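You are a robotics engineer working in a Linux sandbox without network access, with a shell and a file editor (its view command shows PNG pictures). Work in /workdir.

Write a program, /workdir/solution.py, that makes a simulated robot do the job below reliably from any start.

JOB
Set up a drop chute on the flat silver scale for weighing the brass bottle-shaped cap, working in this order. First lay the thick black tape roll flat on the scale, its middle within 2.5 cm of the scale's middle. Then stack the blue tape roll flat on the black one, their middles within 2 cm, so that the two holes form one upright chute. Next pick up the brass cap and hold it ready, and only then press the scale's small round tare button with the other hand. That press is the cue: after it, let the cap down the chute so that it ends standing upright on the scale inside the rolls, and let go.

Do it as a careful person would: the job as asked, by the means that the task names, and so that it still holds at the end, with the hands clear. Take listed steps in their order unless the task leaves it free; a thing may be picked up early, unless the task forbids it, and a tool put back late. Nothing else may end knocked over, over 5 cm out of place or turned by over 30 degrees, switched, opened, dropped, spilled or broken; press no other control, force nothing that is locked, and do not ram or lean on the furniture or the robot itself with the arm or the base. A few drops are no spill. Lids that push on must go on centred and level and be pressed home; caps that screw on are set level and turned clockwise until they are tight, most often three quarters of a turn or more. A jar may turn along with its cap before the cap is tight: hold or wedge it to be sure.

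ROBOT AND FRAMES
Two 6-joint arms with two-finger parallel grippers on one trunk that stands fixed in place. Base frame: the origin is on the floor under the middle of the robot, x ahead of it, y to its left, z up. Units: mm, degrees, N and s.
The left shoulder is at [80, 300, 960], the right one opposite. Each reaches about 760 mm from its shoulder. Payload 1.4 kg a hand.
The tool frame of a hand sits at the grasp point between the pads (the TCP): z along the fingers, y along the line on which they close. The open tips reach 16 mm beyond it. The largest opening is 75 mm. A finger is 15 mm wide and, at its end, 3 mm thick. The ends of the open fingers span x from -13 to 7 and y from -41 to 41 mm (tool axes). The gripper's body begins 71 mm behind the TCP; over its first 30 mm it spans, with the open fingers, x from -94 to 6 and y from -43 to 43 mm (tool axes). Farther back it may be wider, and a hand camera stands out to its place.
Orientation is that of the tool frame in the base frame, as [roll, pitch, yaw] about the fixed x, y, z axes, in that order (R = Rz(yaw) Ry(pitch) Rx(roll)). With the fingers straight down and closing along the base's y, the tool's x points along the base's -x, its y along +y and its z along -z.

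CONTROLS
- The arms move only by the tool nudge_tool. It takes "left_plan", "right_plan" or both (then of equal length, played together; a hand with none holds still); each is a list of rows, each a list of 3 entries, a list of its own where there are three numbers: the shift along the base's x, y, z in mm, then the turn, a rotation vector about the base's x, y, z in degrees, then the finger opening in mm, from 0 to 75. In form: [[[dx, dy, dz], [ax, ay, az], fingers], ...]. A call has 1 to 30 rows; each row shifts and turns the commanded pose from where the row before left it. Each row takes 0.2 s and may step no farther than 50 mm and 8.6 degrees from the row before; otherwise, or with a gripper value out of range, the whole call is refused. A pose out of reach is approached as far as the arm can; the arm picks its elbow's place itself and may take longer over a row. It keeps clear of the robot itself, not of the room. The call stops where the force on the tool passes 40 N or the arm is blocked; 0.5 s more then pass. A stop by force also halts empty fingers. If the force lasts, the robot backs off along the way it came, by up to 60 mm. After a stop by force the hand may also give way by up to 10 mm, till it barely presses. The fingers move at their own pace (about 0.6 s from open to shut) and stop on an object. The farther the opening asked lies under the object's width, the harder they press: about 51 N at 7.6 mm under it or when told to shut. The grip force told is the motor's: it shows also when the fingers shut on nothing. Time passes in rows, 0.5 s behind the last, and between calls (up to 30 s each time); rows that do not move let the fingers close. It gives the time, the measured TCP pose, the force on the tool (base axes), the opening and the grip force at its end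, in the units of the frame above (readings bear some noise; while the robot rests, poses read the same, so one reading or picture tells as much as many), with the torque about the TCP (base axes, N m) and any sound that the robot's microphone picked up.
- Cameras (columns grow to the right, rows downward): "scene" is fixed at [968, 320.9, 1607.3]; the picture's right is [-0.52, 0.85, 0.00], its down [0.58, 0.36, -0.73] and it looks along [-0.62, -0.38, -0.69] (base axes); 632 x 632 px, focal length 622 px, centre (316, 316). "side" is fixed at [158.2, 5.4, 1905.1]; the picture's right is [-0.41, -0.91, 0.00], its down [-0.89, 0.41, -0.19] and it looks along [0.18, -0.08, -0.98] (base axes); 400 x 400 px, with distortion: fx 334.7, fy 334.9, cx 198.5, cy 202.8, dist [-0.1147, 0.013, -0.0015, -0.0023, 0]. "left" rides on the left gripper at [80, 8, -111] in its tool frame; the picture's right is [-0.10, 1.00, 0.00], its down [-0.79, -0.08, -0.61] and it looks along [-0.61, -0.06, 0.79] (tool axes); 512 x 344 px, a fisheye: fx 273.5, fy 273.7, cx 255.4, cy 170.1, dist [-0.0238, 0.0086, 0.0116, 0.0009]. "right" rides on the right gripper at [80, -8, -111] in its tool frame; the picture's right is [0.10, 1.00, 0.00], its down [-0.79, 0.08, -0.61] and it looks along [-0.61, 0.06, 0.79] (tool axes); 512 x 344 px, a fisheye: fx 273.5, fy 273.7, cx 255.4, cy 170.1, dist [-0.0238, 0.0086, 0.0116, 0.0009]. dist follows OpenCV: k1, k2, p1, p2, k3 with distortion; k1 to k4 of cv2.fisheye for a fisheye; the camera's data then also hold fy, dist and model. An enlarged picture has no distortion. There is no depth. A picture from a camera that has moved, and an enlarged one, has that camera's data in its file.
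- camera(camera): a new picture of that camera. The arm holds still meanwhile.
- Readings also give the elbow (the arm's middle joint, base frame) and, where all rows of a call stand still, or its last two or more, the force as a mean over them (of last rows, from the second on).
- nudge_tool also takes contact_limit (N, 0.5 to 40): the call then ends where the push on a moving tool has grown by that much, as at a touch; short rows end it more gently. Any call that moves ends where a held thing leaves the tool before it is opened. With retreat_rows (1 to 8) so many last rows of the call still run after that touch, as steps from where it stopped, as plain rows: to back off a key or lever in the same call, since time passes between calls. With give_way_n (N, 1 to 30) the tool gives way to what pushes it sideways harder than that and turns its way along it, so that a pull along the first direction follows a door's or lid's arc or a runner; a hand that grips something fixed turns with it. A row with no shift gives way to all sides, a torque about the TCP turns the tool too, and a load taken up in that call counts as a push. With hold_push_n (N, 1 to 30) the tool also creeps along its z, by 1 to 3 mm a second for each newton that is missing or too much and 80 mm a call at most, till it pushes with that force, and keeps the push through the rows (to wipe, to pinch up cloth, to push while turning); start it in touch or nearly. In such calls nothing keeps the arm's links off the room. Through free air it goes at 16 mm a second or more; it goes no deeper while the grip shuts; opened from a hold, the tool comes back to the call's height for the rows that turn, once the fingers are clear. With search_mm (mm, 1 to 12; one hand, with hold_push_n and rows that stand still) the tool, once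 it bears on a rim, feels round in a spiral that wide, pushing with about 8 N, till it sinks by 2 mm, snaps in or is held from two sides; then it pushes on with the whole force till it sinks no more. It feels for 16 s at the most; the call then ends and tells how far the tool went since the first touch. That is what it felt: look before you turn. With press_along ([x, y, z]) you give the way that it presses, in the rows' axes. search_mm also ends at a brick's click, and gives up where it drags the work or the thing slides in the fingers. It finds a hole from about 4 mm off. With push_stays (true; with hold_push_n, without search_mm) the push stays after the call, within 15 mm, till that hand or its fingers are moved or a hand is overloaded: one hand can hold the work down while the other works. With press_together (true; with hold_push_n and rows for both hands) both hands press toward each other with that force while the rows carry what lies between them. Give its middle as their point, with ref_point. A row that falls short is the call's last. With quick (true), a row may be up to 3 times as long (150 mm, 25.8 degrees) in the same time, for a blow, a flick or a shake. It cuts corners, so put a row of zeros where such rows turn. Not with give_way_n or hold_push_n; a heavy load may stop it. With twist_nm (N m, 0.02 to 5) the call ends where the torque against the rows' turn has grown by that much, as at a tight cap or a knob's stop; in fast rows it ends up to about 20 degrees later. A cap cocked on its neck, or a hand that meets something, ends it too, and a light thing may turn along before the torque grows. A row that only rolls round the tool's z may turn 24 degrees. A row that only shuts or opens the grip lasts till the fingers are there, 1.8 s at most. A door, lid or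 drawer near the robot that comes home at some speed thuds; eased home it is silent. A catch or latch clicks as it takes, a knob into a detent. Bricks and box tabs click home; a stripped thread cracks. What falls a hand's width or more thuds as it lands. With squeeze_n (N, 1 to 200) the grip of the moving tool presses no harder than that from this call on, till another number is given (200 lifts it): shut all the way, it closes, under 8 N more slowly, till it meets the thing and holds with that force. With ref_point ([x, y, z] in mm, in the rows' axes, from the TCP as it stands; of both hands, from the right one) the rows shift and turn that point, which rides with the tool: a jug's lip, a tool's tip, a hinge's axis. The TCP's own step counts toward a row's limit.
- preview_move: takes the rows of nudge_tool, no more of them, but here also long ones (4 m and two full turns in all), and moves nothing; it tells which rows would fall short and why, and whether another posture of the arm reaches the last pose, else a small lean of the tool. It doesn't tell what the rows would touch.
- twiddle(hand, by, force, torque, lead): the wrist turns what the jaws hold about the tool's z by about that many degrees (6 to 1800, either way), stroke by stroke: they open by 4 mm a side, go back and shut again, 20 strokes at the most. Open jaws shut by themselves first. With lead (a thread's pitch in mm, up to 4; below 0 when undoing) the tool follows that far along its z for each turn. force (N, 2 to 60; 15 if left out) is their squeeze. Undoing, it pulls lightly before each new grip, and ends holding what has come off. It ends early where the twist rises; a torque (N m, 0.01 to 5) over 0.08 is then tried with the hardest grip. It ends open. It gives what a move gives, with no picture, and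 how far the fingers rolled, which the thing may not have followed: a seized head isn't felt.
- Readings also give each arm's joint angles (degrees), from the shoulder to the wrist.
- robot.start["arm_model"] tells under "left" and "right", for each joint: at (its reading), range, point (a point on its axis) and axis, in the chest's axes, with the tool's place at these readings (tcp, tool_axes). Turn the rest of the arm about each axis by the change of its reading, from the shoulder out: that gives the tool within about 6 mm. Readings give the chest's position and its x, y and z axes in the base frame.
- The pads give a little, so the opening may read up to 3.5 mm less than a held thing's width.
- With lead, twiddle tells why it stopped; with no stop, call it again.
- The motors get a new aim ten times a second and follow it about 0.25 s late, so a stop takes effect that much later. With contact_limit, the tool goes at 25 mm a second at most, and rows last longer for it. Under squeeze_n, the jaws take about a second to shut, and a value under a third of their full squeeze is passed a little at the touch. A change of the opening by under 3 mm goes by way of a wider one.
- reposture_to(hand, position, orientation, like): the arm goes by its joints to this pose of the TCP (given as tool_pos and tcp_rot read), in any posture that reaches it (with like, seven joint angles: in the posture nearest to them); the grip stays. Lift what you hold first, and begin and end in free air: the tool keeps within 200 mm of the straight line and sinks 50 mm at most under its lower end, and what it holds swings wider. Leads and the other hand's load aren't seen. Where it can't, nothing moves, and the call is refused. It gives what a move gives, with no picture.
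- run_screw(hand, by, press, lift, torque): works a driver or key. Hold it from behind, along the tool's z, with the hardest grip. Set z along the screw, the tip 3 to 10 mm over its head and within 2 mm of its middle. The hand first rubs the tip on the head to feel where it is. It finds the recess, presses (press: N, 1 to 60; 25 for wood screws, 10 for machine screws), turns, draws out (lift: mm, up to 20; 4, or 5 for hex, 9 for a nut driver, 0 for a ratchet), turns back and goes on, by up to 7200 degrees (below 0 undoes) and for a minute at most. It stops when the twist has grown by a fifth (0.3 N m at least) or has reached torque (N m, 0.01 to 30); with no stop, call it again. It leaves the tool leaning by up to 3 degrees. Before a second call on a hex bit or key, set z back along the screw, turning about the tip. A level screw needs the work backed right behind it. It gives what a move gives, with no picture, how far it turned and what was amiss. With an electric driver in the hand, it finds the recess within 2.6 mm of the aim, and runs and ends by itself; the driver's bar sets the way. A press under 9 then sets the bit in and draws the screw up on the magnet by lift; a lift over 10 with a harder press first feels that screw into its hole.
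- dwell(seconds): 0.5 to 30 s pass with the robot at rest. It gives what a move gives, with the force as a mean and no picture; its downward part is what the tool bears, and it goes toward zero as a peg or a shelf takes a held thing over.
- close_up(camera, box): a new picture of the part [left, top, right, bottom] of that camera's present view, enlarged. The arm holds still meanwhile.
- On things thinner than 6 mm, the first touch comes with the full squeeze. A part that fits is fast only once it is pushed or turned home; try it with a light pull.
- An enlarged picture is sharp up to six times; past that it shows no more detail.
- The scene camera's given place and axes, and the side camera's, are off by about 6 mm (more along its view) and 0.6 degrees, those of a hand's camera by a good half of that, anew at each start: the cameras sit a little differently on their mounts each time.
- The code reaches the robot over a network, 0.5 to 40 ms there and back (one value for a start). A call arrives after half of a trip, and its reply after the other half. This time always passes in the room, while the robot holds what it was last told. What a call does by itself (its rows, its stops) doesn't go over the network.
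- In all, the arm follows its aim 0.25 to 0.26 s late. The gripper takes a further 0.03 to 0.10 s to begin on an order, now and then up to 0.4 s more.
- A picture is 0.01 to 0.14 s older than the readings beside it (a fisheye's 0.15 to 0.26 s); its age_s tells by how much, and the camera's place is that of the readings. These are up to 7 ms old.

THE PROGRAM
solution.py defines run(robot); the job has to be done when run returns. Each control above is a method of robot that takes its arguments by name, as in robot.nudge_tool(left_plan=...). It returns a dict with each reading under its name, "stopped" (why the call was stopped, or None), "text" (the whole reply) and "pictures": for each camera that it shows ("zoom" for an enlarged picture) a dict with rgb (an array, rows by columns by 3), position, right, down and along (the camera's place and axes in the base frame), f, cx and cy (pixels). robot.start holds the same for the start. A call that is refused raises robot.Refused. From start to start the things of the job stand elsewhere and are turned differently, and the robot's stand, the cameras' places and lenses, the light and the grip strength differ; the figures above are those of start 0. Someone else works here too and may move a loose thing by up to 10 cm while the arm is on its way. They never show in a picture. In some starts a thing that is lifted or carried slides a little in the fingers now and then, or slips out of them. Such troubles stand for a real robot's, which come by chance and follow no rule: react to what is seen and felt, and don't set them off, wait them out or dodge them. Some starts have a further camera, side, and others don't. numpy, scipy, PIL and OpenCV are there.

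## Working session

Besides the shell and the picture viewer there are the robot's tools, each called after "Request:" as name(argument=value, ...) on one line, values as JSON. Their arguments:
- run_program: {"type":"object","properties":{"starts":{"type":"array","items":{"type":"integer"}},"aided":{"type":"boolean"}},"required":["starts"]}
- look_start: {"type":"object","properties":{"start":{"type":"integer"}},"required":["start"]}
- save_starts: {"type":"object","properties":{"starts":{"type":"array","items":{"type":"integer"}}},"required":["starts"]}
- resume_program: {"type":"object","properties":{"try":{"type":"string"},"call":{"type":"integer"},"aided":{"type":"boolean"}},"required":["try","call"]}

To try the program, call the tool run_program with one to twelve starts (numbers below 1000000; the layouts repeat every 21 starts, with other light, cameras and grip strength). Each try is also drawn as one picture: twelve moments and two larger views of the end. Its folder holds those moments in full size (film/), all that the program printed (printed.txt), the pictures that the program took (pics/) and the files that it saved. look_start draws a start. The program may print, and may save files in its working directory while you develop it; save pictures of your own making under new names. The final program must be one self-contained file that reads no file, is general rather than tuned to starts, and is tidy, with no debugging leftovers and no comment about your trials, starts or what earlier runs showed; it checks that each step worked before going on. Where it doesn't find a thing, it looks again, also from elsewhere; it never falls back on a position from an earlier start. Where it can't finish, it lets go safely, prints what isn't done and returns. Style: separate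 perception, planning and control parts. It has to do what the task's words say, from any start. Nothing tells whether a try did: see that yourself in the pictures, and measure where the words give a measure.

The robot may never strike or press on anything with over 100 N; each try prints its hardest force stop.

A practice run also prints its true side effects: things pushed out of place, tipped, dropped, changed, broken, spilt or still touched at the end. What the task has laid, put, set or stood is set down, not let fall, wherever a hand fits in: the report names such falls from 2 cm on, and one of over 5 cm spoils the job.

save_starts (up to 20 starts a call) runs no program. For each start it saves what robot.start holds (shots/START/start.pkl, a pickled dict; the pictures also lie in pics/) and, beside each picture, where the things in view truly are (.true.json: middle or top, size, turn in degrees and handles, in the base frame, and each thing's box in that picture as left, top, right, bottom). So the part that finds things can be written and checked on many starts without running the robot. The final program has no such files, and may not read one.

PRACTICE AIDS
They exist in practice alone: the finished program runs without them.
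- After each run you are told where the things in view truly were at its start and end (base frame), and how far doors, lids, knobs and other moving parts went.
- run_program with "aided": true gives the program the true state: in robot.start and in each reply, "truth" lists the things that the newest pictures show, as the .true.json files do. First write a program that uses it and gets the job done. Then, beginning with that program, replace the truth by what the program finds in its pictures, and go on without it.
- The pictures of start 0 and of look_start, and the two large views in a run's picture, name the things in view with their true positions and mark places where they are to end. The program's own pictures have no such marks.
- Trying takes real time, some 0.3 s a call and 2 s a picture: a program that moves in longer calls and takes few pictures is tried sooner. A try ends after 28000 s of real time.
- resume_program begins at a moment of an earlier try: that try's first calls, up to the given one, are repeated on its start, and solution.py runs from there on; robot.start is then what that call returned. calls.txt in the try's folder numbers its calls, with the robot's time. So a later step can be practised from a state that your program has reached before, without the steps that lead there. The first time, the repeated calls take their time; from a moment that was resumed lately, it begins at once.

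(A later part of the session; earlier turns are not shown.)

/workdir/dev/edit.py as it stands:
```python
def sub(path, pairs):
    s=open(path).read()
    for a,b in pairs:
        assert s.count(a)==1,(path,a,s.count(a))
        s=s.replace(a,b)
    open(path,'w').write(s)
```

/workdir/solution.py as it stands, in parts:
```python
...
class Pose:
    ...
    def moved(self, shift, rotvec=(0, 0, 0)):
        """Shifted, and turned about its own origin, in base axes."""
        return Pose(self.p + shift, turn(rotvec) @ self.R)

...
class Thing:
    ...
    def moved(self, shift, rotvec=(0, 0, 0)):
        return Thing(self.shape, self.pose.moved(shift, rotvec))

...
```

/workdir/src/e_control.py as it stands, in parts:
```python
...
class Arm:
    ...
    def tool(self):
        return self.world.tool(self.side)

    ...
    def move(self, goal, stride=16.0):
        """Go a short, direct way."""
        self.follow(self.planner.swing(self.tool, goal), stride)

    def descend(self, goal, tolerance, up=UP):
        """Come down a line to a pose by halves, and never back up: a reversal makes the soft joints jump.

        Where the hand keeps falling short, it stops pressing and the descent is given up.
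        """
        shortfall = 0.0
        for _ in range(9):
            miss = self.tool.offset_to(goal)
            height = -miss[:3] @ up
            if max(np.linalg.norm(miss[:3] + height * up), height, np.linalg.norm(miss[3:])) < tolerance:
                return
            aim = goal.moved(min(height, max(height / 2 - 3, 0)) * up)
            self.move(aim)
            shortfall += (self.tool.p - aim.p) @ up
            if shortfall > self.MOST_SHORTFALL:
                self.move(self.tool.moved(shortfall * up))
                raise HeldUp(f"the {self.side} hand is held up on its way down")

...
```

```bash
cd /workdir && cat src/f_job.py
```

```text
# =============================================================================
# The job
# =============================================================================

class Workcell:
    """The robot at its bench: keeps track of the things, and picks them up and sets them down."""
    # Where a hand looks from, and waits: x, y (mirrored for the right hand), z, azimuth and tilt.
    OUTLOOKS = [(290, 360, 1085, -12, 30), (330, 170, 1090, -25, 25), (330, 340, 1100, 20, 35),
                (470, 250, 1100, -15, 42), (230, 330, 1080, -40, 12)]
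    MOST_SLIDE = 40.0       # mm by which a thing can come to hang lower and still be held

    def __init__(self, robot):
        self.robot, self.world = robot, World(robot.start)
        self.eyes = Eyes(robot, self.world)
        self.arms = {side: Arm(robot, self.world, side) for side in SIDES}
        self.homes = []         # where the loose things have stood
        self.laid = set()       # the things that have come to their present place by being set down

    # ---- knowing how things stand

    def lost(self):
        return [shape for shape in LOOSE if not self.world.knows(shape)]

    def rests_on(self, shape, base, tolerance):
        if not (self.world.knows(shape) and self.world.knows(base)) or self.world.holders[shape]:
            return False
        pose, top = self.world.pose(shape), self.world.thing(base).top
        return pose.lean < 5 and abs(pose.p[2] - top[2]) < 6 and np.linalg.norm((pose.p - top)[:2]) < tolerance

    def is_covered(self, shape):
        return shape is BLACK_ROLL and self.rests_on(BLUE_ROLL, shape, 45)

    def hunt(self, shapes, pictures, fallen=False):
        """Search pictures all over for those of the things whose place is not known."""
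        for shape in shapes:
            if not self.world.knows(shape):
                self.eyes.find(shape, pictures, fallen)

    def find_again(self, shape, pictures):
        """Search for a thing around where it was last seen."""
        self.world.forget(shape)
        self.eyes.find(shape, pictures, True, self.world.last_seen[shape].middle)
        if not self.world.knows(shape) and shape is CAP and self.world.knows(BLACK_ROLL):
            self.eyes.find_cap_in(self.world.thing(BLACK_ROLL), pictures)
        return self.world.knows(shape)

    def check(self, side, *needed):
        """Look whether all lies where it is thought to, and search for what doesn't."""
        shapes = [shape for shape in LOOSE if self.world.knows(shape) and not self.is_covered(shape)]
        scene = self.eyes.look("scene")
        for shape in shapes:            # what may have been moved must not be taken for an error of the arm
            if scene.get(shape) == 0 and not self.world.holders[shape]:
                self.world.fade(shape, 1.0, spread(25, 0, 0, 5))
        hand = self.eyes.look(side) if side else {}
        for shape in shapes:
            thing, supports = self.world.thing(shape), (scene.get(shape), hand.get(shape))
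            missed_at_hand = hand.get(shape) == 0 and shape in needed
            if self.world.holders[shape]:
                if hand.get(shape) == 0 and self.world.holders[shape] == side:
                    self.world.sight_shifted(side, self.eyes.picture(side))
            elif missed_at_hand or (0 in supports and not any(supports)):
                seen = self.eyes.sees_closely(shape)
                if missed_at_hand or not seen:
                    found = self.find_again(shape, self.eyes.pictures(*filter(None, [side])))
                    if not found and (seen or shape not in needed):
                        self.world.put(thing, spread(3, 0.5, 0.3, 1))
        for shape in needed:
            if not self.world.knows(shape):
                raise Setback(f"the {shape.name} is not to be seen")

    def first_look(self):
        """Find the things, raise the hands, and learn the arms' errors from a look with each."""
        pictures = self.robot.start["pictures"]
        self.hunt(FIXTURES + LOOSE, {camera: pictures[camera] for camera in self.eyes.fixed})
        for camera in self.eyes.fixed:
            self.world.observe(camera, pictures[camera])
        for side in SIDES:
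            self.world.sight_fingers(side, pictures[side])
        for side, arm in self.arms.items():
            arm.rise(BENCH_Z + 125)
            self.park(arm)
            picture = self.eyes.picture(side)
            self.world.sight_fingers(side, picture)
            self.world.observe_at_hand(side, picture)
        if not all(map(self.world.knows, FIXTURES)):
            self.hunt(FIXTURES, self.eyes.pictures(*SIDES))

    def seek_lost(self):
        """Search with all cameras for the things whose place is not known."""
        if self.lost():
            pictures = self.eyes.pictures(*SIDES)
            for shape in self.lost():
                if shape in self.world.last_seen:
                    self.find_again(shape, pictures)
            self.hunt(LOOSE, pictures)
            self.hunt(LOOSE, pictures, fallen=True)

    def survey(self):
        """With empty hands: make sure of every thing's place, from further outlooks if need be."""
        for outlook in self.OUTLOOKS:
            for arm in self.arms.values():
                self.park(arm, outlook)
            self.seek_lost()            # first, since a thing that has fallen may hide another
            with contextlib.suppress(Setback):
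                self.check(None, *LOOSE)
            self.seek_lost()
            if not self.lost():
                break
        for arm in self.arms.values():
            self.park(arm)
        self.homes = self.homes or [np.r_[thing.pose.p[:2], BENCH_Z] for thing in self.world.things(but=FIXTURES)]

    # ---- picking up

    def outlook(self, side, outlook=OUTLOOKS[0]):
        x, y, z, azimuth, tilt = outlook
        return Pose([x, SIDES[side] * y, z], attitude(SIDES[side] * azimuth, tilt))

    def park(self, arm, outlook=OUTLOOKS[0]):
        goal = self.outlook(arm.side, outlook)
        if np.linalg.norm(arm.tool.p - goal.p) > 30:
            arm.travel(goal)

    def best_pick(self, shape, pose, spot, rise, burdens=None):
        """The cost, arm and tool pose of the best grip to bring a thing to a spot; burdens add to a hand's cost."""
        plans = []
        for side, arm in self.arms.items():
            cost, tool = arm.planner.pick(shape, pose, spot, rise)
            plans.append((cost + (burdens[side] if burdens else 0), arm, tool))
        return min(plans, key=lambda plan: plan[0])

    def take_hold(self, arm, shape, tool, up, squeeze):
        """Bring the open fingers down a line to a grip on a thing, by sight, and shut them."""
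        grips, planned = GRIPS[shape], self.world.pose(shape)
        seat = planned.to_local(tool.p) * UP

        def goal(height):
            pose = self.world.pose(shape)
            shift = pose.to_world(seat) - planned.to_world(seat)
            if np.linalg.norm(shift) > 15 or np.linalg.norm(pose.R[:, 2] - planned.R[:, 2]) > 0.15:
                raise Mishap(f"the {shape.name} has moved")
            if not arm.planner.is_free(tool.moved(shift), grips.opening, [shape]):
                raise Setback(f"something is in the way to the {shape.name}")
            return tool.moved(shift + height * up)

        arm.set_fingers(grips.opening)
        arm.travel(goal(grips.rise + 10))
        self.laid.discard(shape)
        overshoot = 0.0
        for _ in range(3):
            self.check(arm.side, shape)
            arm.descend(goal(grips.rise - 20), 3.0, up)
            self.check(arm.side, shape)
            arm.descend(goal(overshoot), 2.0, up)
            self.eyes.look(arm.side)
            arm.descend(goal(overshoot), 2.0, up)
            if np.linalg.norm(arm.tool.p - goal(0).p) < 3.5:
                break
            overshoot = np.clip(0.7 * (goal(overshoot).p - arm.tool.p) @ up, 0, 6)
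            arm.move(arm.tool.moved(grips.rise * up), 20)
        else:
            raise Setback(f"the fingers do not come to rest at the {shape.name}")
        if not grips.widths[0] < arm.shut(squeeze) < grips.widths[1]:
            arm.set_fingers(grips.opening)
            raise Setback(f"the fingers have missed the {shape.name}")
        self.world.take(shape, arm.side)

    def pick_up(self, arm, shape, tool):
        self.take_hold(arm, shape, tool, self.world.pose(shape).R[:, 2], FULL_SQUEEZE)
        arm.rise(arm.tool.p[2] + 35)
        self.check(arm.side)

    def fetch(self, shape, spot, rise, burdens=None):
        """Pick a thing up for a spot, if need be by way of another place of the bench; give the arm."""
        def plan(pose):
            return self.best_pick(shape, pose, spot, rise, burdens)

        cost, arm, tool = plan(self.world.pose(shape))
        if not np.isfinite(cost):
            self.shift(shape, lambda via: plan(Pose(via))[0])
            cost, arm, tool = plan(self.world.pose(shape))
        if not np.isfinite(cost):
            raise Setback(f"no grip reaches the {shape.name}")
        self.pick_up(arm, shape, tool)
        return arm

    # ---- setting down

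    def set_down(self, arm, spot, rise, *bases, most_lean=18):
        """Stand the load on spot(), coming down by rise, and draw the hand back."""
        shape = self.world.load(arm.side)

        def above(height):
            return Pose(spot() + height * UP) @ arm.planner.grip(azimuth, lean)

        for _ in range(4):
            cost, azimuth, lean = arm.planner.place(spot(), rise, most_lean)
            if not np.isfinite(cost):
                raise Setback(f"there is no room to set the {shape.name} down as it is held")
            aimed = above(rise + 6)
            arm.travel(aimed)
            self.check(arm.side, *bases)
            change = aimed.offset_to(above(rise + 6))
            if (np.linalg.norm(change[:3]) < 15 and np.linalg.norm(change[3:]) < 6
                    and arm.planner.is_free(above(0), GRIPS[shape].opening, [shape])):
                break
        else:
            raise Setback(f"the {shape.name} or its place keeps moving")
        try:
            arm.descend(above(rise), 4.0)
            arm.descend(above(12), 3.0)
            self.eyes.look(arm.side)
            arm.descend(above(5), 3.0)
            arm.move(above(-1), 8)
        except HeldUp:
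            gap = self.world.thing(shape).hull[:, 2].min() - spot()[2]
            if gap > self.MOST_SLIDE:
                raise
            self.world.regrip(self.world.thing(shape).moved(-gap * UP))     # it has slid, and is down already
        if not self.touch_down(arm, spot()[2]):
            raise Setback(f"the {shape.name} has not come to rest")
        self.let_go(arm, spot()[2])
        self.laid.add(shape)
        self.check(arm.side, shape)
        self.park(arm)

    def touch_down(self, arm, level):
        """Feel downward until the load rests on a level; tell whether it does."""
        shape = self.world.load(arm.side)
        return any(arm.push_down(self.world.pose(shape).p, 1.2) < 0.4
                   and self.world.thing(shape).hull[:, 2].min() < level + 5 for _ in range(8))

    def let_go(self, arm, level):
        """Open the fingers on a load that rests on a level, and lift them clear."""
        shape = self.world.load(arm.side)
        self.world.put(Thing(shape, Pose([*self.world.pose(shape).p[:2], level])), spread(4, 0.3, 0.1, 0.1))
        arm.set_fingers(GRIPS[shape].opening)
        arm.rise(arm.tool.p[2] + 50)

    def put_aside(self, arm):
        """Set the load down on the handiest free place of the bench."""
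        shape = self.world.load(arm.side)
        spot = min(free_spots(self.world, shape, self.homes), default=None, key=lambda spot: (
            arm.planner.place(spot, 30, 48)[0] + np.linalg.norm(spot - self.world.pose(shape).p) / 400))
        if spot is None:
            raise Setback(f"there is no free place for the {shape.name}")
        self.set_down(arm, lambda: spot, 30, most_lean=48)

    def leave_load(self, arm):
        """The last resort: lower the load as it is held onto whatever is below, and let go."""
        shape = self.world.load(arm.side)
        with contextlib.suppress(HeldUp):
            arm.descend(arm.tool.moved(-self.world.height_above_ground(shape) * UP), 4.0)
        level = self.world.thing(shape).hull[:, 2].min()
        self.touch_down(arm, level)
        self.let_go(arm, level)
        self.world.forget(shape)

    def clear_hands(self):
        """Get both hands empty and up, the empty one first."""
        for arm in sorted(self.arms.values(), key=lambda arm: self.world.load(arm.side) is not None):
            if self.world.load(arm.side):
                arm.rise(arm.tool.p[2] + 20)
                self.check(arm.side)
                self.seek_lost()
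                self.put_aside(arm)
            else:
                arm.rise(BENCH_Z + 140)
                self.park(arm)
                arm.set_fingers(max(arm.opening, 40))

    # ---- putting right

    def shift(self, shape, onward=lambda spot: 0):
        """Move a thing to the free place of the bench that is handiest, counting the onward cost from there."""
        plans = [(*self.best_pick(shape, self.world.pose(shape), spot, 30), spot)
                 for spot in free_spots(self.world, shape, self.homes)]
        plans = [(cost + onward(spot), arm, tool, spot) for cost, arm, tool, spot in plans if np.isfinite(cost)]
        cost, arm, tool, spot = min(plans, key=lambda plan: plan[0], default=(np.inf, None, None, None))
        if not np.isfinite(cost):
            raise Setback(f"no grip reaches the {shape.name}")
        self.pick_up(arm, shape, tool)
        self.set_down(arm, lambda: spot, 30)

    def best_pinch(self, *gone):
        """The cost, tool pose and arm of the best pinch on the fallen cap, if these things were gone."""
        return min([(*arm.planner.pick_lying_cap(gone), arm) for arm in self.arms.values()], key=lambda plan: plan[0])

    def clear_way_to_cap(self):
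        """Move away a roll that keeps the fingers from the fallen cap."""
        neck = self.world.thing(CAP).top
        for rolls in ([BLUE_ROLL], [BLACK_ROLL], [BLUE_ROLL, BLACK_ROLL]):
            if np.isfinite(self.best_pinch(*rolls)[0]):
                first = BLUE_ROLL if self.is_covered(rolls[0]) else rolls[0]
                self.shift(first, lambda spot: 300 / np.linalg.norm(spot - neck))
                return
        raise Setback("no grip reaches the fallen cap")

    def stand_cap_up(self):
        """Lift the fallen cap by a light pinch on its neck, so that it swings upright, and set it down."""
        cost, tool, arm = self.best_pinch()
        if not np.isfinite(cost):
            self.clear_way_to_cap()
            return
        self.take_hold(arm, CAP, tool, UP, LIGHT_SQUEEZE)
        arm.rise(arm.tool.p[2] + 85)
        self.world.regrip(Thing(CAP, Pose(arm.tool.to_world(Hand.PINCH) - CAP.NECK_MIDDLE)))
        arm.travel(arm.planner.dangle())
        arm.set_fingers(0, squeeze_n=FULL_SQUEEZE)
        self.world.regrip(Thing(CAP, Pose(arm.tool.to_world(Hand.PINCH) - CAP.NECK_MIDDLE)))
        self.world.sight_shifted(arm.side, self.eyes.picture(arm.side))
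        self.put_aside(arm)


class Job(Workcell):
    """Looks how things stand, does the first step that is still open, and so on until none is left."""
    MOST_ROUNDS, MOST_REPEATS = 40, 4
    OVER_CHUTE = BLACK_ROLL.height + BLUE_ROLL.height + 16

    def chute_floor(self):
        middle = (self.world.pose(BLACK_ROLL).p + self.world.pose(BLUE_ROLL).p) / 2
        return np.r_[middle[:2], self.world.thing(SCALE).top[2]]

    def button(self):
        return self.world.pose(SCALE).to_world(SCALE.BUTTON)

    def cap_is_in(self):
        return (self.rests_on(CAP, SCALE, 60)
                and np.linalg.norm(self.world.pose(CAP).p - self.chute_floor()) < Roll.HOLE - 12)

    def in_the_way(self, roll, base):
        """The shape of a thing that lies on a roll or on the place where the roll is to go, or None."""
        middle, spot = self.world.thing(roll).middle, self.world.thing(base).top
        for other in self.world.things(but=[*FIXTURES, SCALE, roll, base]):
            for place in [spot, middle] if other.middle[2] > middle[2] else [spot]:
                if np.linalg.norm((other.hull - place)[:, :2], axis=1).min() < roll.radius - 2:
                    return other.shape
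        return None

    def stack(self, roll, base):
        def spot():
            return self.world.thing(base).top

        other = self.in_the_way(roll, base)
        if self.world.pose(CAP).lean > 25:
            self.stand_cap_up()
        elif other:
            self.shift(other)
        else:
            self.set_down(self.fetch(roll, spot(), 30), spot, 30, base)

    def hold_ready(self, holder, presser):
        """Bring the cap near the chute, out of the way to the button; give the tool pose for the press."""
        apart = self.outlook(holder.side)
        cost, tool = Planner(self.world, presser.side, apart).touch(self.button(), [CAP])
        if not np.isfinite(cost):
            raise Setback("the tare button is out of reach")
        for ready in Planner(self.world, holder.side, tool).waits(self.chute_floor())[:8] + [apart]:
            if (holder.planner.route(ready)
                    and Planner(self.world, presser.side, ready).route(tool.moved(TOUCHES.rise * UP))):
                holder.travel(ready)
                return tool
        raise Setback("the hands are in each other's way")

    def press_tare(self, holder, presser):
        """Press the tare button with one arm while the other holds the cap ready."""
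        def goal(height):
            if np.linalg.norm(self.button() - aimed) > 15:
                raise Mishap("the scale has moved")
            return tool.moved(self.button() - aimed + height * UP)

        presser.set_fingers(0)
        aimed, tool = self.button(), self.hold_ready(holder, presser)
        presser.travel(goal(TOUCHES.rise + 10))
        for _ in range(3):
            self.check(presser.side, SCALE)
            presser.sounds = ""
            for height in (18, 4):
                presser.descend(goal(height), 2.0)
                self.eyes.look(presser.side)
            presser.move(goal(-1.5), 8)
            presser.push_down(self.button(), 7.0)
            presser.push_down(self.button(), -7.0)
            presser.rise(goal(TOUCHES.rise).p[2])
            if "click" in presser.sounds:
                self.park(presser)
                return
        self.world.forget(SCALE)
        raise Setback("the tare button has not clicked")

    def weigh_cap(self):
        if self.world.pose(CAP).lean > 25:
            self.stand_cap_up()
            return
        presses = {side: self.arms[OTHER[side]].planner.touch(self.button(), [CAP])[0] for side in SIDES}
        holder = self.fetch(CAP, self.chute_floor(), self.OVER_CHUTE, presses)
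        self.press_tare(holder, self.arms[OTHER[holder.side]])
        self.set_down(holder, self.chute_floor, self.OVER_CHUTE, BLUE_ROLL)

    def open_steps(self):
        """What is still to do, in order: in words, and as an action."""
        steps = [("laying the black roll on the scale", lambda: self.stack(BLACK_ROLL, SCALE)),
                 ("stacking the blue roll on the black one", lambda: self.stack(BLUE_ROLL, BLACK_ROLL)),
                 ("taring the scale and letting the cap down the chute", self.weigh_cap)]
        if not (BLACK_ROLL in self.laid and self.rests_on(BLACK_ROLL, SCALE, 18)):
            return steps
        if not (BLUE_ROLL in self.laid and self.rests_on(BLUE_ROLL, BLACK_ROLL, 13)):
            return steps[1:]
        return [] if CAP in self.laid and self.cap_is_in() else steps[2:]

    def work(self):
        """Go through the open steps.  A setback is followed by a fresh look, and if it recurs, by other choices."""
        setbacks = []
        for _ in range(self.MOST_ROUNDS):
            try:
                if setbacks:
                    self.clear_hands()
                self.survey()
                steps = self.open_steps()
                if not steps or self.lost():
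                    return
                steps[0][1]()
            except (Setback, self.robot.Refused) as setback:
                print(f"Setback: {setback}.")
                repeats = 0 if isinstance(setback, Mishap) else setbacks.count(str(setback))
                setbacks.append(str(setback))
                if repeats >= self.MOST_REPEATS:
                    return
                for arm in self.arms.values():
                    arm.planner.jitter = 0.15 * repeats

    def finish(self):
        """Leave nothing in the hands, and tell what is done and what isn't."""
        for arm in self.arms.values():
            with contextlib.suppress(Setback, self.robot.Refused):
                if self.world.load(arm.side):
                    self.leave_load(arm)
            with contextlib.suppress(Setback, self.robot.Refused):
                arm.rise(BENCH_Z + 140)
                self.park(arm)
        for shape in self.lost():
            print(f"The place of the {shape.name} is not known.")
        undone = [words for words, _ in self.open_steps()]
        print("Not done: " + "; ".join(undone) + "." if undone else
              "Done: the cap stands upright in the chute on the tared scale.")


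def run(robot):
    job = Job(robot)
    with contextlib.suppress(Setback, robot.Refused):
        job.first_look()
    job.work()
    job.finish()
```

```bash
cd /workdir && cat src/c_world.py; cat dev/held.py; cat dev/hook.py; cat dev/build.sh
```

```text
# =============================================================================
# Perception over time: the estimate of the world
# =============================================================================

SIDES = {"left": 1, "right": -1}
OTHER = {"left": "right", "right": "left"}
FIXED_CAMERAS = ("scene", "side")
SEEN = 0.5          # least support for a thing to count as seen where it is expected
SURE = 0.65         # least support for it to count as seen elsewhere


def gradient(function, at, indices):
    """Derivative of a pose (as shift and turn) with respect to some of its arguments."""
    here, slopes = function(at), np.zeros((6, len(at)))
    for k in indices:
        nudged = at.copy()
        nudged[k] += 0.01
        slopes[:, k] = here.offset_to(function(nudged)) / 0.01
    return slopes


class World:
    """One Gaussian estimate of the cameras' and arms' errors and of where the things are.

    An arm's error is an offset of each joint (zeroed at its rest pose), a shift at either end, a
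    play that changes as it moves, and the seat of its camera.  A thing's pose is kept in the
    base frame, or in the tool frame of the hand that holds it.  Things are known by their shapes.
    """
    REST = Pose([306.0, 300.0, 885.0], attitude(0, 0))
    ARM_ERRORS = ("joints", "ends", "play")
    PLAY = spread(0.9, 1.0, 0.3, 0.3)
    MODEL_ERROR = spread(0.3, 0.3, 0.3, 0.2)

    def __init__(self, start):
        self.mean, self.covariance, self.blocks = np.zeros(0), np.zeros((0, 0)), {}
        self.reading = start
        self.origins, self.holders, self.last_seen = {}, {}, {}
        chest = Pose(start["chest position"], np.transpose(start["chest axes"]))
        self.chains = {side: Chain(start["arm_model"][side], chest) for side in SIDES}
        self.rests = {side: self.chains[side].inverse((self.REST.p * [1, sign, 1])[None], self.REST.R[None])[0][0]
                      for side, sign in SIDES.items()}
        for camera in FIXED_CAMERAS:
            self.reset(camera, spread(6, 10, 0.6, 0.6))
        for side in SIDES:
            self.reset_arm(side)
            self.reset(side, spread(2.5, 2.5, 0.4, 0.4))

    # ---- the estimate's bookkeeping

    def reset(self, key, covariance):
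        """Begin a block of the estimate anew, at zero."""
        if key not in self.blocks:
            self.blocks[key] = len(self.mean) + np.arange(len(covariance))
            self.mean, self.covariance = (np.pad(a, (0, len(covariance))) for a in (self.mean, self.covariance))
        self.mean[self.blocks[key]] = 0
        self.fade(key, 0.0, covariance)

    def fade(self, key, keep, covariance):
        """Keep a share of what is known about a block, and add doubt."""
        block = self.blocks[key]
        self.mean[block] *= keep
        self.covariance[block] *= keep
        self.covariance[:, block] *= keep
        self.covariance[np.ix_(block, block)] += covariance

    def part(self, key, state=None):
        return (self.mean if state is None else state)[self.blocks[key]]

    def depends_on(self, key):
        """The entries of the estimate on which the pose of a camera or a thing depends."""
        side = key if key in SIDES else self.holders.get(key)
        keys = [key] + ([(side, part) for part in self.ARM_ERRORS] if side else [])
        return {index for key in keys for index in self.blocks[key]}

    # ---- arms

    def reset_arm(self, side):
        self.reset((side, "joints"), np.diag(np.square([1.2, 1.2, 1.2, 3.0, 3.0, 3.0])))
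        self.reset((side, "ends"), np.diag(np.square([4.0, 4.0, 4.0, 2.0, 2.0, 2.0])))
        self.reset((side, "play"), self.PLAY)

    def note(self, reading):
        """Take in new readings; tell how far the hands have moved since the last."""
        before = {side: self.tool_reading(side) for side in SIDES}
        self.reading = reading
        ways = {side: np.linalg.norm(before[side].offset_to(self.tool_reading(side)) * [1, 1, 1, 4, 4, 4])
                for side in SIDES}
        for side, way in ways.items():
            keep = np.exp(-way / 200)
            self.fade((side, "play"), keep, (1 - keep ** 2) * self.PLAY)
            if self.load(side):
                self.fade(self.load(side), 1.0, (1 - keep) * spread(2, 2, 3, 3))
        return max(ways.values())

    def tool_reading(self, side):
        angles = self.reading[f"{side}_tcp_rot"]
        return Pose(self.reading[f"{side}_tool_pos"], Rotation.from_euler("xyz", angles, degrees=True).as_matrix())

    def posture(self, side):
        return np.array(self.reading[f"{side}_joint angles"])[Chain.JOINTS]

    def opening(self, side):
        return self.reading[f"{side}_width"]

    def tool(self, side, state=None):
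        """Where the hand truly is."""
        joints, ends, play = (self.part((side, part), state) for part in self.ARM_ERRORS)
        q, rest, read = self.posture(side), self.rests[side], self.tool_reading(side)
        p, R = self.chains[side].forward(np.array([q + joints, q, rest + joints, rest]))[:2]
        tool = Pose(read.p + p[0] - p[1] - p[2] + p[3] + ends[:3], R[0] @ R[1].T @ read.R)
        return tool.moved(play[:3], play[3:]) @ Pose(ends[3:])

    def postures_for(self, side, tools):
        """The joint readings at which the hand truly has these poses, and whether each is reached."""
        joints, ends, play = (self.part((side, part)) for part in self.ARM_ERRORS)
        chain, rest = self.chains[side], self.rests[side]
        shift = ends[:3] + play[:3] - chain.pose(rest + joints).p + chain.pose(rest).p
        q, reached = chain.inverse(np.array([tool.to_world(-ends[3:]) for tool in tools]) - shift,
                                   turn(-play[3:]) @ np.array([tool.R for tool in tools]))
        return q - joints, reached

    def outline_parts(self, side, tool=None):
        """Convex clouds of points that cover an arm, its hand first: as it is, or with the hand at tool."""
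        q = self.postures_for(side, [tool])[0][0] if tool else self.posture(side)
        hand, tool = Hand(self.opening(side)), tool or self.tool(side)
        joints = self.chains[side].forward(q)[2]
        links = [np.vstack([a + Chain.GIRTH, b + Chain.GIRTH]) for a, b in zip(joints[1:], joints[2:])]
        return [tool.to_world(part) for part in (*hand.convex_parts(), hand.CAMERA)] + links

    # ---- things

    def knows(self, shape):
        return shape in self.origins

    def pose(self, shape, state=None):
        offset = self.part(shape, state)
        pose = self.origins[shape].moved(offset[:3], offset[3:])
        return self.tool(self.holders[shape], state) @ pose if self.holders[shape] else pose

    def thing(self, shape):
        return Thing(shape, self.pose(shape))

    def things(self, but=()):
        return [self.thing(shape) for shape in self.origins if shape not in but]

    def load(self, side):
        """The shape that a hand holds, or None."""
        return next((shape for shape in self.origins if self.holders[shape] == side), None)

    def put(self, thing, covariance):
        """Take a thing to lie here, whatever was thought before."""
        self.origins[thing.shape], self.holders[thing.shape] = thing.pose, None
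        self.reset(thing.shape, covariance)

    @staticmethod
    def gaps(clouds, things):
        """For each cloud of points, its distance from the bench and these things."""
        return np.min([clouds[..., 2] - BENCH_Z] + [thing.distance(clouds) for thing in things], 0).min(1)

    def rested(self, thing, eye):
        """A thing seen from an eye, shifted along the line of sight to where it rests on something."""
        others, sight = self.things(), unit(thing.middle - eye)
        depths = np.arange(-40.0, 41.0)
        gaps = self.gaps(thing.hull + depths[:, None, None] * sight, others)
        thing = thing.moved(depths[np.argmin(np.abs(gaps) + 0.4 * np.abs(depths * sight[2]))] * sight)
        levels = [BENCH_Z] + [other.top[2] for other in others if other.distance(thing.hull).min() < 5]
        level = min(levels, key=lambda level: abs(level - thing.pose.p[2]))
        if thing.pose.lean < 5 and abs(level - thing.pose.p[2]) < 8:
            return Thing(thing.shape, Pose([*thing.pose.p[:2], level], turn(bearing(thing.pose.R[:, 0]) * UP)))
        return thing

    def height_above_ground(self, shape):
        """How far a thing can sink before it meets the bench or another thing."""
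        hulls = self.thing(shape).hull - np.arange(400.0)[:, None, None] * UP
        return float(np.argmax(self.gaps(hulls, self.things(but=[shape])) < 0.5))

    def forget(self, shape):
        if self.knows(shape):
            self.last_seen[shape] = self.thing(shape)
            del self.origins[shape]

    def take(self, shape, side):
        """A thing goes with this hand from now on."""
        def in_hand(state):
            return self.tool(side, state).inverse() @ self.pose(shape, state)

        change = np.eye(len(self.mean))
        change[self.blocks[shape]] = gradient(in_hand, self.mean, self.depends_on(shape) | self.depends_on(side))
        self.origins[shape], self.holders[shape] = in_hand(self.mean), side
        self.mean[self.blocks[shape]] = 0
        self.covariance = change @ self.covariance @ change.T
        self.fade(shape, 1.0, spread(2, 2, 2, 2))
        self.fade((side, "play"), 1.0, spread(1, 2, 0.5, 0.1))

    def regrip(self, thing):
        """A held thing has shifted between the pads to this pose."""
        self.origins[thing.shape] = self.tool(self.holders[thing.shape]).inverse() @ thing.pose
        self.reset(thing.shape, spread(3, 3, 4, 4))

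    # ---- pictures

    def camera(self, camera, told, state=None):
        """Where a camera truly is, given where it is told to be."""
        offset = self.part(camera, state)
        if camera in SIDES:
            seat = self.tool_reading(camera).inverse() @ told
            return self.tool(camera, state) @ seat.moved(offset[:3], offset[3:])
        return told.moved(offset[:3], offset[3:])

    def view(self, camera, picture):
        """A picture from the camera's true place, with the robot masked."""
        view = View(picture)
        view = view.at(self.camera(camera, view.told))
        for side in SIDES:
            parts = self.outline_parts(side)
            view.hide(parts[:Hand.PARTS] if side == camera else parts, 2.5 if side == camera else 10)
        return view

    def as_seen(self, camera, view, pose):
        """A pose that depends on the estimate, as it appears in a view whose camera is taken as given."""
        return lambda state: view.pose @ self.camera(camera, view.told, state).inverse() @ pose(state)

    def weigh(self, sighting, seen, indices):
        """Correct the estimate by a sighting, unless the two are at odds; tell which."""
        state, rows = self.mean, sighting.rows
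        for _ in range(2):
            slopes = rows @ gradient(seen, state, indices)
            miss = (sighting.misses - rows @ sighting.thing.pose.offset_to(seen(state))
                    + slopes @ (state - self.mean))
            noise = slopes @ self.covariance @ slopes.T + rows @ self.MODEL_ERROR @ rows.T + np.eye(6)
            gain = np.linalg.solve(noise, slopes @ self.covariance).T
            state = self.mean + gain @ miss
        if miss @ np.linalg.solve(noise, miss) > 35:
            return False
        self.mean, self.covariance = state, self.covariance - gain @ noise @ gain.T
        return True

    def sight(self, camera, view, shape):
        """Look for a thing near its expected place and learn from it.

        Gives its support: 0 if it isn't there, and None if the picture cannot tell.
        """
        view = view.at(self.camera(camera, view.told))
        seen = self.as_seen(camera, view, lambda state: self.pose(shape, state))
        indices = self.depends_on(camera) | self.depends_on(shape)
        slopes = gradient(seen, self.mean, indices)
        thing, others = self.thing(shape), self.things(but=[shape])
        sighting = track(view, thing, slopes @ self.covariance @ slopes.T, others)
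        if sighting is None:
            return None
        if sighting.support >= (SEEN if sighting.share > 0.45 else SURE):
            if self.weigh(sighting, seen, indices):
                return sighting.support
            large = shape.size * view.pixels_per_mm(thing.middle) > 50
            if sighting.merit > SURE and large and shape in LOOSE:
                self.fade(shape, 1.0, spread(6, 6, 8, 8) if self.holders[shape] else spread(20, 0.3, 0.2, 4))
                if self.weigh(sighting, seen, indices):
                    return sighting.support
        return 0.0 if Edges(view, thing, others).share > 0.45 else None

    def sight_shifted(self, side, picture):
        """Look for a hand's load in all poses to which it may have slid, swung and sagged between the pads."""
        def fits(poses):
            return sorted((Sighting(view, Thing(shape, pose), spread(4, 4, 4, 4), others) for pose in poses),
                          key=lambda sighting: -sighting.merit)

        shape, view = self.load(side), self.view(side, picture)
        thing, tool, others = self.thing(shape), self.tool(side), self.things(but=[shape])
        pinch, across, ahead = Pose(tool.to_world(Hand.PINCH)), tool.R[:, 1], np.cross(tool.R[:, 1], UP)
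        shifts = [(0, 0, swing, 0) for swing in range(-96, 97, 8)]
        shifts += itertools.product((8, 16, 24), (0, 9), range(-20, 21, 10), range(-20, 21, 10))
        rough = fits(pinch.moved(0, swing * across + sag * ahead) @ pinch.inverse()
                     @ thing.pose.moved(out * ahead - down * UP) for down, out, swing, sag in shifts)
        best = fits(sighting.thing.pose for sighting in rough[:8])[0]
        if best.merit < SEEN:
            return False
        self.regrip(best.thing)
        return bool(self.sight(side, view, shape))

    def sight_fingers(self, side, picture):
        """Learn how a hand's camera sits from where it sees the fingers."""
        view = View(picture)
        view = view.at(self.camera(side, view.told))
        seen = self.as_seen(side, view, lambda state: self.tool(side, state))
        slopes = gradient(seen, self.mean, self.blocks[side])
        fingers = Thing(Hand(self.opening(side)), self.tool(side))
        sighting = track(view, fingers, slopes @ self.covariance @ slopes.T, [])
        if sighting and sighting.support >= SEEN:
            self.weigh(sighting, seen, self.blocks[side])

    def observe(self, camera, picture):
        """Learn from a picture; give the support of each thing whose place it shows."""
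        def prominence(shape):
            thing = self.thing(shape)
            return Edges(view, thing, self.things(but=[shape])).share ** 2 * view.pixels_per_mm(thing.middle)

        view = self.view(camera, picture)
        supports = {shape: self.sight(camera, view, shape) for shape in sorted(self.origins, key=prominence)[::-1]}
        return {shape: support for shape, support in supports.items() if support is not None}

    def observe_at_hand(self, side, picture):
        """The same for a hand's camera.  If nothing is where it should be, try learning the arm's errors anew."""
        def standing(supports):
            return [support for shape, support in supports.items() if not self.holders[shape]]

        supports = self.observe(side, picture)
        if len(standing(supports)) > 1 and not any(standing(supports)):
            before = self.mean.copy(), self.covariance.copy()
            self.reset_arm(side)
            anew = self.observe(side, picture)
            if np.count_nonzero(standing(anew)) > 1:
                return anew
            self.mean, self.covariance = before
        return supports




# ---- development scenario: the load hangs lower than believed, and cannot be seen
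_pick_up, _sight = Workcell.pick_up, World.sight
_BLIND = set()
def _picked(self, arm, shape, tool):
    _BLIND.discard(shape)
    _pick_up(self, arm, shape, tool)
    if shape is not CAP: arm.rise(arm.tool.p[2] + 20)
    self.world.regrip(self.world.thing(shape).moved((14 if shape is CAP else 25) * UP)); _BLIND.add(shape)
Workcell.pick_up = _picked
World.sight = lambda self, camera, view, shape: None if shape in _BLIND and self.holders[shape] else _sight(self, camera, view, shape)
_wrap(Arm, 'descend')


# ---- development instrumentation
import pickle as _pickle, time as _time, traceback as _tb
from PIL import Image as _Image
_LOG = []; _N = [0]; _TRUTH = {}; _SNAP = []
_NAMES = {'black roll': 'duct tape', 'blue roll': 'masking tape', 'scale': 'parts scale', 'brass cap': 'brass master cap'}
def _key(k): return 'b%d' % FIXTURES.index(k) if k in FIXTURES else getattr(k, 'name', k)
def _f(v, n=1): return '[' + ' '.join(f'{x:.{n}f}' for x in np.ravel(v)) + ']'
def _log(*a): _LOG.append(f'{_N[0]:3d} ' + ' '.join(str(x) for x in a))
class _Robot:
    def __init__(s, r): s.r = r; s.start = r.start; s.Refused = r.Refused; s.last = r.start; s.truth(r.start)
    def truth(s, reply):
        for t in reply.get('truth') or []: _TRUTH[t['name']] = t
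    def __getattr__(s, name):
        def call(**k):
            reply = getattr(s.r, name)(**k); _N[0] += 1; s.truth(reply)
            if name == 'nudge_tool':
                side = 'left' if 'left_plan' in k else 'right'; rows = k[side + '_plan']
                d = np.sum([r[0] for r in rows], 0); moved = np.array(reply[side + '_tool_pos']) - s.last[side + '_tool_pos']
                extra = {a: b for a, b in reply.items() if not a.startswith(('left_', 'right_', 'chest', 'left joints', 'right joints')) and a not in ('t', 'text', 'truth', 'pictures') and not a.startswith('stopped in') and b}
                _log(f't{reply["t"]:.0f}', side[0], len(rows), 'cmd', _f(d), 'lag', _f(moved - d), 'F', _f(reply[side + '_wrist_force'], 0), 'w', rows[0][2], reply[side + '_width'], {a: b for a, b in k.items() if 'plan' not in a} or '', extra or '')
                s.last = reply
            return reply
        return call
def _draw(view, things, z, flip):
    rgb = view.rgb.copy(); rgb[view.hidden > 0, 1] += .06
    im = cv2.resize((np.clip(rgb, 0, 1) ** .8 * 255).astype(np.uint8), None, fx=z, fy=z, interpolation=cv2.INTER_CUBIC)
    for t in things:
        for p in Edges(view, t, [x for x in things if x is not t]).pixels:
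            cv2.circle(im, tuple(int(v) for v in np.round(((p + .5) * z - .5) * 8)), 7, (255, 0, 255), -1, cv2.LINE_AA, 3)
    return np.ascontiguousarray(im[::-1, ::-1]) if flip else im
_observe = World.observe
def _obs(self, camera, picture, *a, **k):
    before = {side: self.tool(side) for side in SIDES}; was = {n: self.thing(n).middle for n in self.origins}
    _SNAP.append((_N[0], camera, (self.mean.copy(), self.covariance.copy(), {_key(k): v for k, v in self.blocks.items()}, {_key(k): v for k, v in self.holders.items()}), {_key(n): (p.p, p.R) for n, p in self.origins.items()}, {a: b for a, b in self.reading.items() if a not in ('pictures', 'text')}, dict(_TRUTH)))
    r = _observe(self, camera, picture, *a, **k); o = ''
    for n in self.origins:
        if n in r or self.holders[n]:
            o += f' {_key(n)[:3]}:' + (f'{r[n]:.2f}' if n in r else '-')
            t = self.thing(n)
            if n in was and np.linalg.norm(t.middle - was[n]) > 3: o += '>' + _f(t.middle - was[n], 0)
            T = _TRUTH.get(_NAMES.get(n.name))
            if T and (self.holders[n] or np.linalg.norm(t.middle - T['centre']) > 5): o += f'e{_f(t.middle - T["centre"], 0)}lean{t.pose.lean:.0f}/{T["tilt"]}'
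    _log('LOOK', camera, '' if picture.get('model') or picture['f'] < 900 and camera == 'scene' else 'zoom', o, 'corr ' + _f(before[camera].offset_to(self.tool(camera))) if camera in SIDES else '')
    _Image.fromarray(_draw(self.view(camera, picture), self.things(), 2, camera in SIDES)).save(f'o{_N[0]:03d}_{camera}.jpg', quality=80)
    return r
World.observe = _obs
def _wrap(cls, name, show=lambda r: ''):
    inner = getattr(cls, name)
    def outer(self, *a, **k):
        t0 = _time.time(); args = [getattr(x, 'side', getattr(x, 'name', x)) for x in a if isinstance(x, (str, Arm)) or hasattr(x, 'name')]
        if cls is Job: _log('==', name, *args)
        try: r = inner(self, *a, **k)
        except Exception as e:
            _log('!!', name, *args, repr(e)); raise
        if cls is not Job: _log('--', name, getattr(self, 'side', ''), *args, show(r), f'{_time.time() - t0:.1f}s')
        return r
    setattr(cls, name, outer)
def _tool(r): return f'cost {r[0]:.2f} at {_f(r[1].p, 0)} az {bearing(r[1].R[:, 2]):.0f} tilt {180 - r[1].lean:.0f} roll {np.degrees(np.arcsin(r[1].R[2, 1])):.0f}'
for _n in 'first_look take_hold set_down press_tare clear_hands survey stand_cap_up put_aside shift hold_ready find_again leave_load'.split(): _wrap(Job, _n)
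_wrap(Planner, 'pick', _tool); _wrap(Planner, 'touch', _tool); _wrap(Planner, 'pick_lying_cap', _tool); _wrap(Planner, 'place', _f); _wrap(Eyes, 'find', str); _wrap(Eyes, 'find_cap_in', str); _wrap(World, 'sight_shifted', str)
_run = run
def run(robot):
    t0 = _time.time()
    try: _run(_Robot(robot))
    except Exception: _LOG.append(_tb.format_exc()); print(_tb.format_exc()[-700:])
    finally:
        open('log.txt', 'w').write('\n'.join(_LOG) + '\n'); _pickle.dump(_SNAP, open('snap.pkl', 'wb'))
        print('calls', _N[0], 'real', round(_time.time() - t0), '')
#!/bin/bash
cd /workdir; cat src/*.py > solution.py; [ "$1" = final ] || cat dev/hook.py >> solution.py; python -c "
import ast;ast.parse(open('/workdir/solution.py').read());exec(open('/workdir/solution.py').read())" && wc -l solution.py
```

```bash
cd /workdir && python - <<'E'
exec(open('dev/edit.py').read())
sub('src/e_control.py', [
("        shortfall = 0.0\n", "        shortfall = np.zeros(3)\n"),
("""            shortfall += (self.tool.p - aim.p) @ up
            if shortfall > self.MOST_SHORTFALL:
                self.move(self.tool.moved(shortfall * up))
""", """            shortfall += self.tool.p - aim.p
            if shortfall @ up > self.MOST_SHORTFALL:
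                self.move(self.tool.moved(shortfall - self.MOST_SHORTFALL / 2 * up))
"""),
("Where the hand keeps falling short, it stops pressing and the descent is given up.", "Where the hand keeps falling short, it eases off and the descent is given up."),
])
E
sed -n 58,78p src/e_control.py; dev/build.sh && cat dev/held.py >> solution.py && python -c "exec(open('solution.py').read())" && echo ok
```

```text
        self.follow(self.planner.swing(self.tool, goal), stride)

    def descend(self, goal, tolerance, up=UP):
        """Come down a line to a pose by halves, and never back up: a reversal makes the soft joints jump.

        Where the hand keeps falling short, it eases off and the descent is given up.
        """
        shortfall = np.zeros(3)
        for _ in range(9):
            miss = self.tool.offset_to(goal)
            height = -miss[:3] @ up
            if max(np.linalg.norm(miss[:3] + height * up), height, np.linalg.norm(miss[3:])) < tolerance:
                return
            aim = goal.moved(min(height, max(height / 2 - 3, 0)) * up)
            self.move(aim)
            shortfall += self.tool.p - aim.p
            if shortfall @ up > self.MOST_SHORTFALL:
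                self.move(self.tool.moved(shortfall - self.MOST_SHORTFALL / 2 * up))
                raise HeldUp(f"the {self.side} hand is held up on its way down")

    def travel(self, goal):
2014 solution.py
ok
```

Request:
run_program(starts=[2,18], aided=true)

```text
start 2: the program ran to its end; ended at 763 s after 487 calls; force stops 0; side effects: none; picture: runs/038_start2/film.png
truly, at the start (base frame, mm): duct tape middle [453.0, 164.0, 924.0], turned 94.0 degrees; parts scale middle [518.0, -100.0, 909.0], turned -82.0 degrees; masking tape middle [516.0, -300.0, 912.0], turned -94.0 degrees; brass master cap middle [655.0, 129.0, 939.0], turned -138.0 degrees; parts scale tare button middle [440.0, -166.0, 919.0], slid to -0.0 (shut 0.0, open 2.0); left start button middle [685.0, 255.0, 962.0], slid to -0.0 (shut 0.0, open 4.0); right start button middle [685.0, -255.0, 962.0], slid to -0.0 (shut 0.0, open 4.0); count button middle [290.0, 690.0, 984.0], slid to -0.0 (shut 0.0, open 4.0); ring lift switch middle [410.0, 690.0, 987.0], turned to 0.0 degrees (shut 0.0, open 60.0); pocket tray middle [718.0, -460.0, 915.0], turned -93.0 degrees
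truly, at the end (base frame, mm): duct tape middle [525.0, -108.0, 942.0], turned 69.0 degrees; parts scale middle [518.0, -100.0, 909.0], turned -82.0 degrees; masking tape middle [532.0, -105.0, 978.0], turned -74.0 degrees; brass master cap middle [535.0, -104.0, 957.0], turned -76.0 degrees; parts scale tare button middle [440.0, -166.0, 919.0], slid to -0.0 (shut 0.0, open 2.0); count button middle [290.0, 690.0, 984.0], slid to -0.0 (shut 0.0, open 4.0); ring lift switch middle [410.0, 690.0, 987.0], turned to 0.0 degrees (shut 0.0, open 60.0); gauge plunger middle [445.0, -740.0, 1152.0], slid to -0.0 (shut 0.0, open 32.0); park button middle [290.0, 760.0, 984.0], slid to -0.0 (shut 0.0, open 4.0); right start button middle [685.0, -255.0, 962.0], slid to -0.0 (shut 0.0, open 4.0); left start button middle [685.0, 255.0, 962.0], slid to -0.0 (shut 0.0, open 4.0)
truly, parts that move: parts scale tare button slides from 0 (shut) to 2 (open) mm: -0 at the start, -0 to 2 on the way, -0 at the end; left start button slides from 0 (shut) to 4 (open) mm: -0 at the start, -0 to -0 on the way, -0 at the end; right start button slides from 0 (shut) to 4 (open) mm: -0 at the start, -0 to -0 on the way, -0 at the end; count button slides from 0 (shut) to 4 (open) mm: -0 at the start, -0 to -0 on the way, -0 at the end; ring lift switch turns from 0 (shut) to 60 (open) degrees: 0 at the start, 0 to 0 on the way, 0 at the end; park button slides from 0 (shut) to 4 (open) mm: -0 at the start, -0 to -0 on the way, -0 at the end; gauge plunger slides from 0 (shut) to 32 (open) mm: -0 at the start, -0 to -0 on the way, -0 at the end
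Setback: the brass cap has slipped out of the fingers.
Setback: there is no room to set the brass cap down as it is held.
Setback: there is no room to set the brass cap down as it is held.
Setback: there is no room to set the brass cap down as it is held.
Setback: there is no room to set the brass cap down as it is held.
Done: the cap stands upright in the chute on the tared scale.
calls 487 real 960

start 18: the program ran to its end; ended at 734 s after 400 calls; force stops 0; side effects: none; picture: runs/038_start18/film.png
truly, at the start (base frame, mm): duct tape middle [555.0, 302.0, 924.0], turned 126.0 degrees; parts scale middle [574.0, 51.0, 909.0], turned -29.0 degrees; masking tape middle [471.0, -310.0, 912.0], turned -159.0 degrees; brass master cap middle [769.0, 211.0, 939.0], turned 18.0 degrees; parts scale tare button middle [580.0, -51.0, 919.0], slid to -0.0 (shut 0.0, open 2.0); right start button middle [685.0, -255.0, 962.0], slid to -0.0 (shut 0.0, open 4.0); left start button middle [685.0, 255.0, 962.0], slid to -0.0 (shut 0.0, open 4.0); count button middle [290.0, 690.0, 984.0], slid to -0.0 (shut 0.0, open 4.0); ring lift switch middle [410.0, 690.0, 987.0], turned to 0.0 degrees (shut 0.0, open 60.0); pocket tray middle [718.0, -460.0, 915.0], turned -93.0 degrees
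truly, at the end (base frame, mm): duct tape middle [585.0, 46.0, 942.0], turned 96.0 degrees; parts scale middle [574.0, 51.0, 909.0], turned -29.0 degrees; masking tape middle [588.0, 46.0, 978.0], turned -144.0 degrees; brass master cap middle [589.0, 43.0, 957.0], turned -8.0 degrees; parts scale tare button middle [580.0, -51.0, 919.0], slid to -0.0 (shut 0.0, open 2.0); count button middle [290.0, 690.0, 984.0], slid to -0.0 (shut 0.0, open 4.0); ring lift switch middle [410.0, 690.0, 987.0], turned to 0.0 degrees (shut 0.0, open 60.0); gauge plunger middle [445.0, -740.0, 1152.0], slid to -0.0 (shut 0.0, open 32.0); left start button middle [685.0, 255.0, 962.0], slid to -0.0 (shut 0.0, open 4.0); right start button middle [685.0, -255.0, 962.0], slid to -0.0 (shut 0.0, open 4.0)
truly, parts that move: parts scale tare button slides from 0 (shut) to 2 (open) mm: -0 at the start, -0 to 2 on the way, -0 at the end; right start button slides from 0 (shut) to 4 (open) mm: -0 at the start, -0 to -0 on the way, -0 at the end; left start button slides from 0 (shut) to 4 (open) mm: -0 at the start, -0 to -0 on the way, -0 at the end; count button slides from 0 (shut) to 4 (open) mm: -0 at the start, -0 to -0 on the way, -0 at the end; ring lift switch turns from 0 (shut) to 60 (open) degrees: 0 at the start, 0 to 0 on the way, 0 at the end; gauge plunger slides from 0 (shut) to 32 (open) mm: -0 at the start, -0 to -0 on the way, -0 at the end; park button slides from 0 (shut) to 4 (open) mm: -0 at the start, -0 to -0 on the way, -0 at the end
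Setback: the blue roll has slipped out of the fingers.
Setback: the black roll is not to be seen.
Setback: the black roll is not to be seen.
Setback: the black roll is not to be seen.
Done: the cap stands upright in the chute on the tared scale.
calls 400 real 1113
```

```bash
cd /workdir && grep -n "==\|!!\|HeldUp" runs/038_start18/log.txt | cut -c1-150 | head -90
```

```text
1:  0 == first_look
16: 14 == survey
20: 15 == take_hold left black roll
43: 38 == set_down left scale
54: 47 !! descend HeldUp('the left hand is held up on its way down')
61: 54 == survey
65: 55 == take_hold right blue roll
83: 72 == clear_hands
87: 75 == survey
88: 81 == find_again blue roll
93: 83 == take_hold right blue roll
116:106 == set_down right black roll
124:116 == find_again black roll
126:116 !! set_down right black roll Setback('the black roll is not to be seen')
127:116 == clear_hands
132:126 == find_again black roll
134:127 == put_aside right
141:127 == set_down right
172:156 == survey
176:157 == take_hold right blue roll
198:179 == set_down right black roll
206:189 == find_again black roll
208:189 !! set_down right black roll Setback('the black roll is not to be seen')
209:189 == clear_hands
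214:199 == find_again black roll
216:200 == put_aside right
223:200 == set_down right
235:210 !! descend HeldUp('the right hand is held up on its way down')
242:217 == survey
246:218 == take_hold right blue roll
267:239 == set_down right black roll
275:249 == find_again black roll
277:249 !! set_down right black roll Setback('the black roll is not to be seen')
278:249 == clear_hands
283:259 == find_again black roll
285:260 == put_aside right
292:260 == set_down right
305:271 !! descend HeldUp('the right hand is held up on its way down')
312:278 == survey
316:279 == take_hold right blue roll
338:301 == set_down right black roll
345:311 == find_again black roll
353:317 !! descend HeldUp('the right hand is held up on its way down')
360:324 == clear_hands
361:324 == survey
367:325 == take_hold left brass cap
391:349 == press_tare left right
393:350 == hold_ready left right
415:371 == set_down left blue roll
436:390 !! descend HeldUp('the left hand is held up on its way down')
444:398 == clear_hands
446:399 == survey
```

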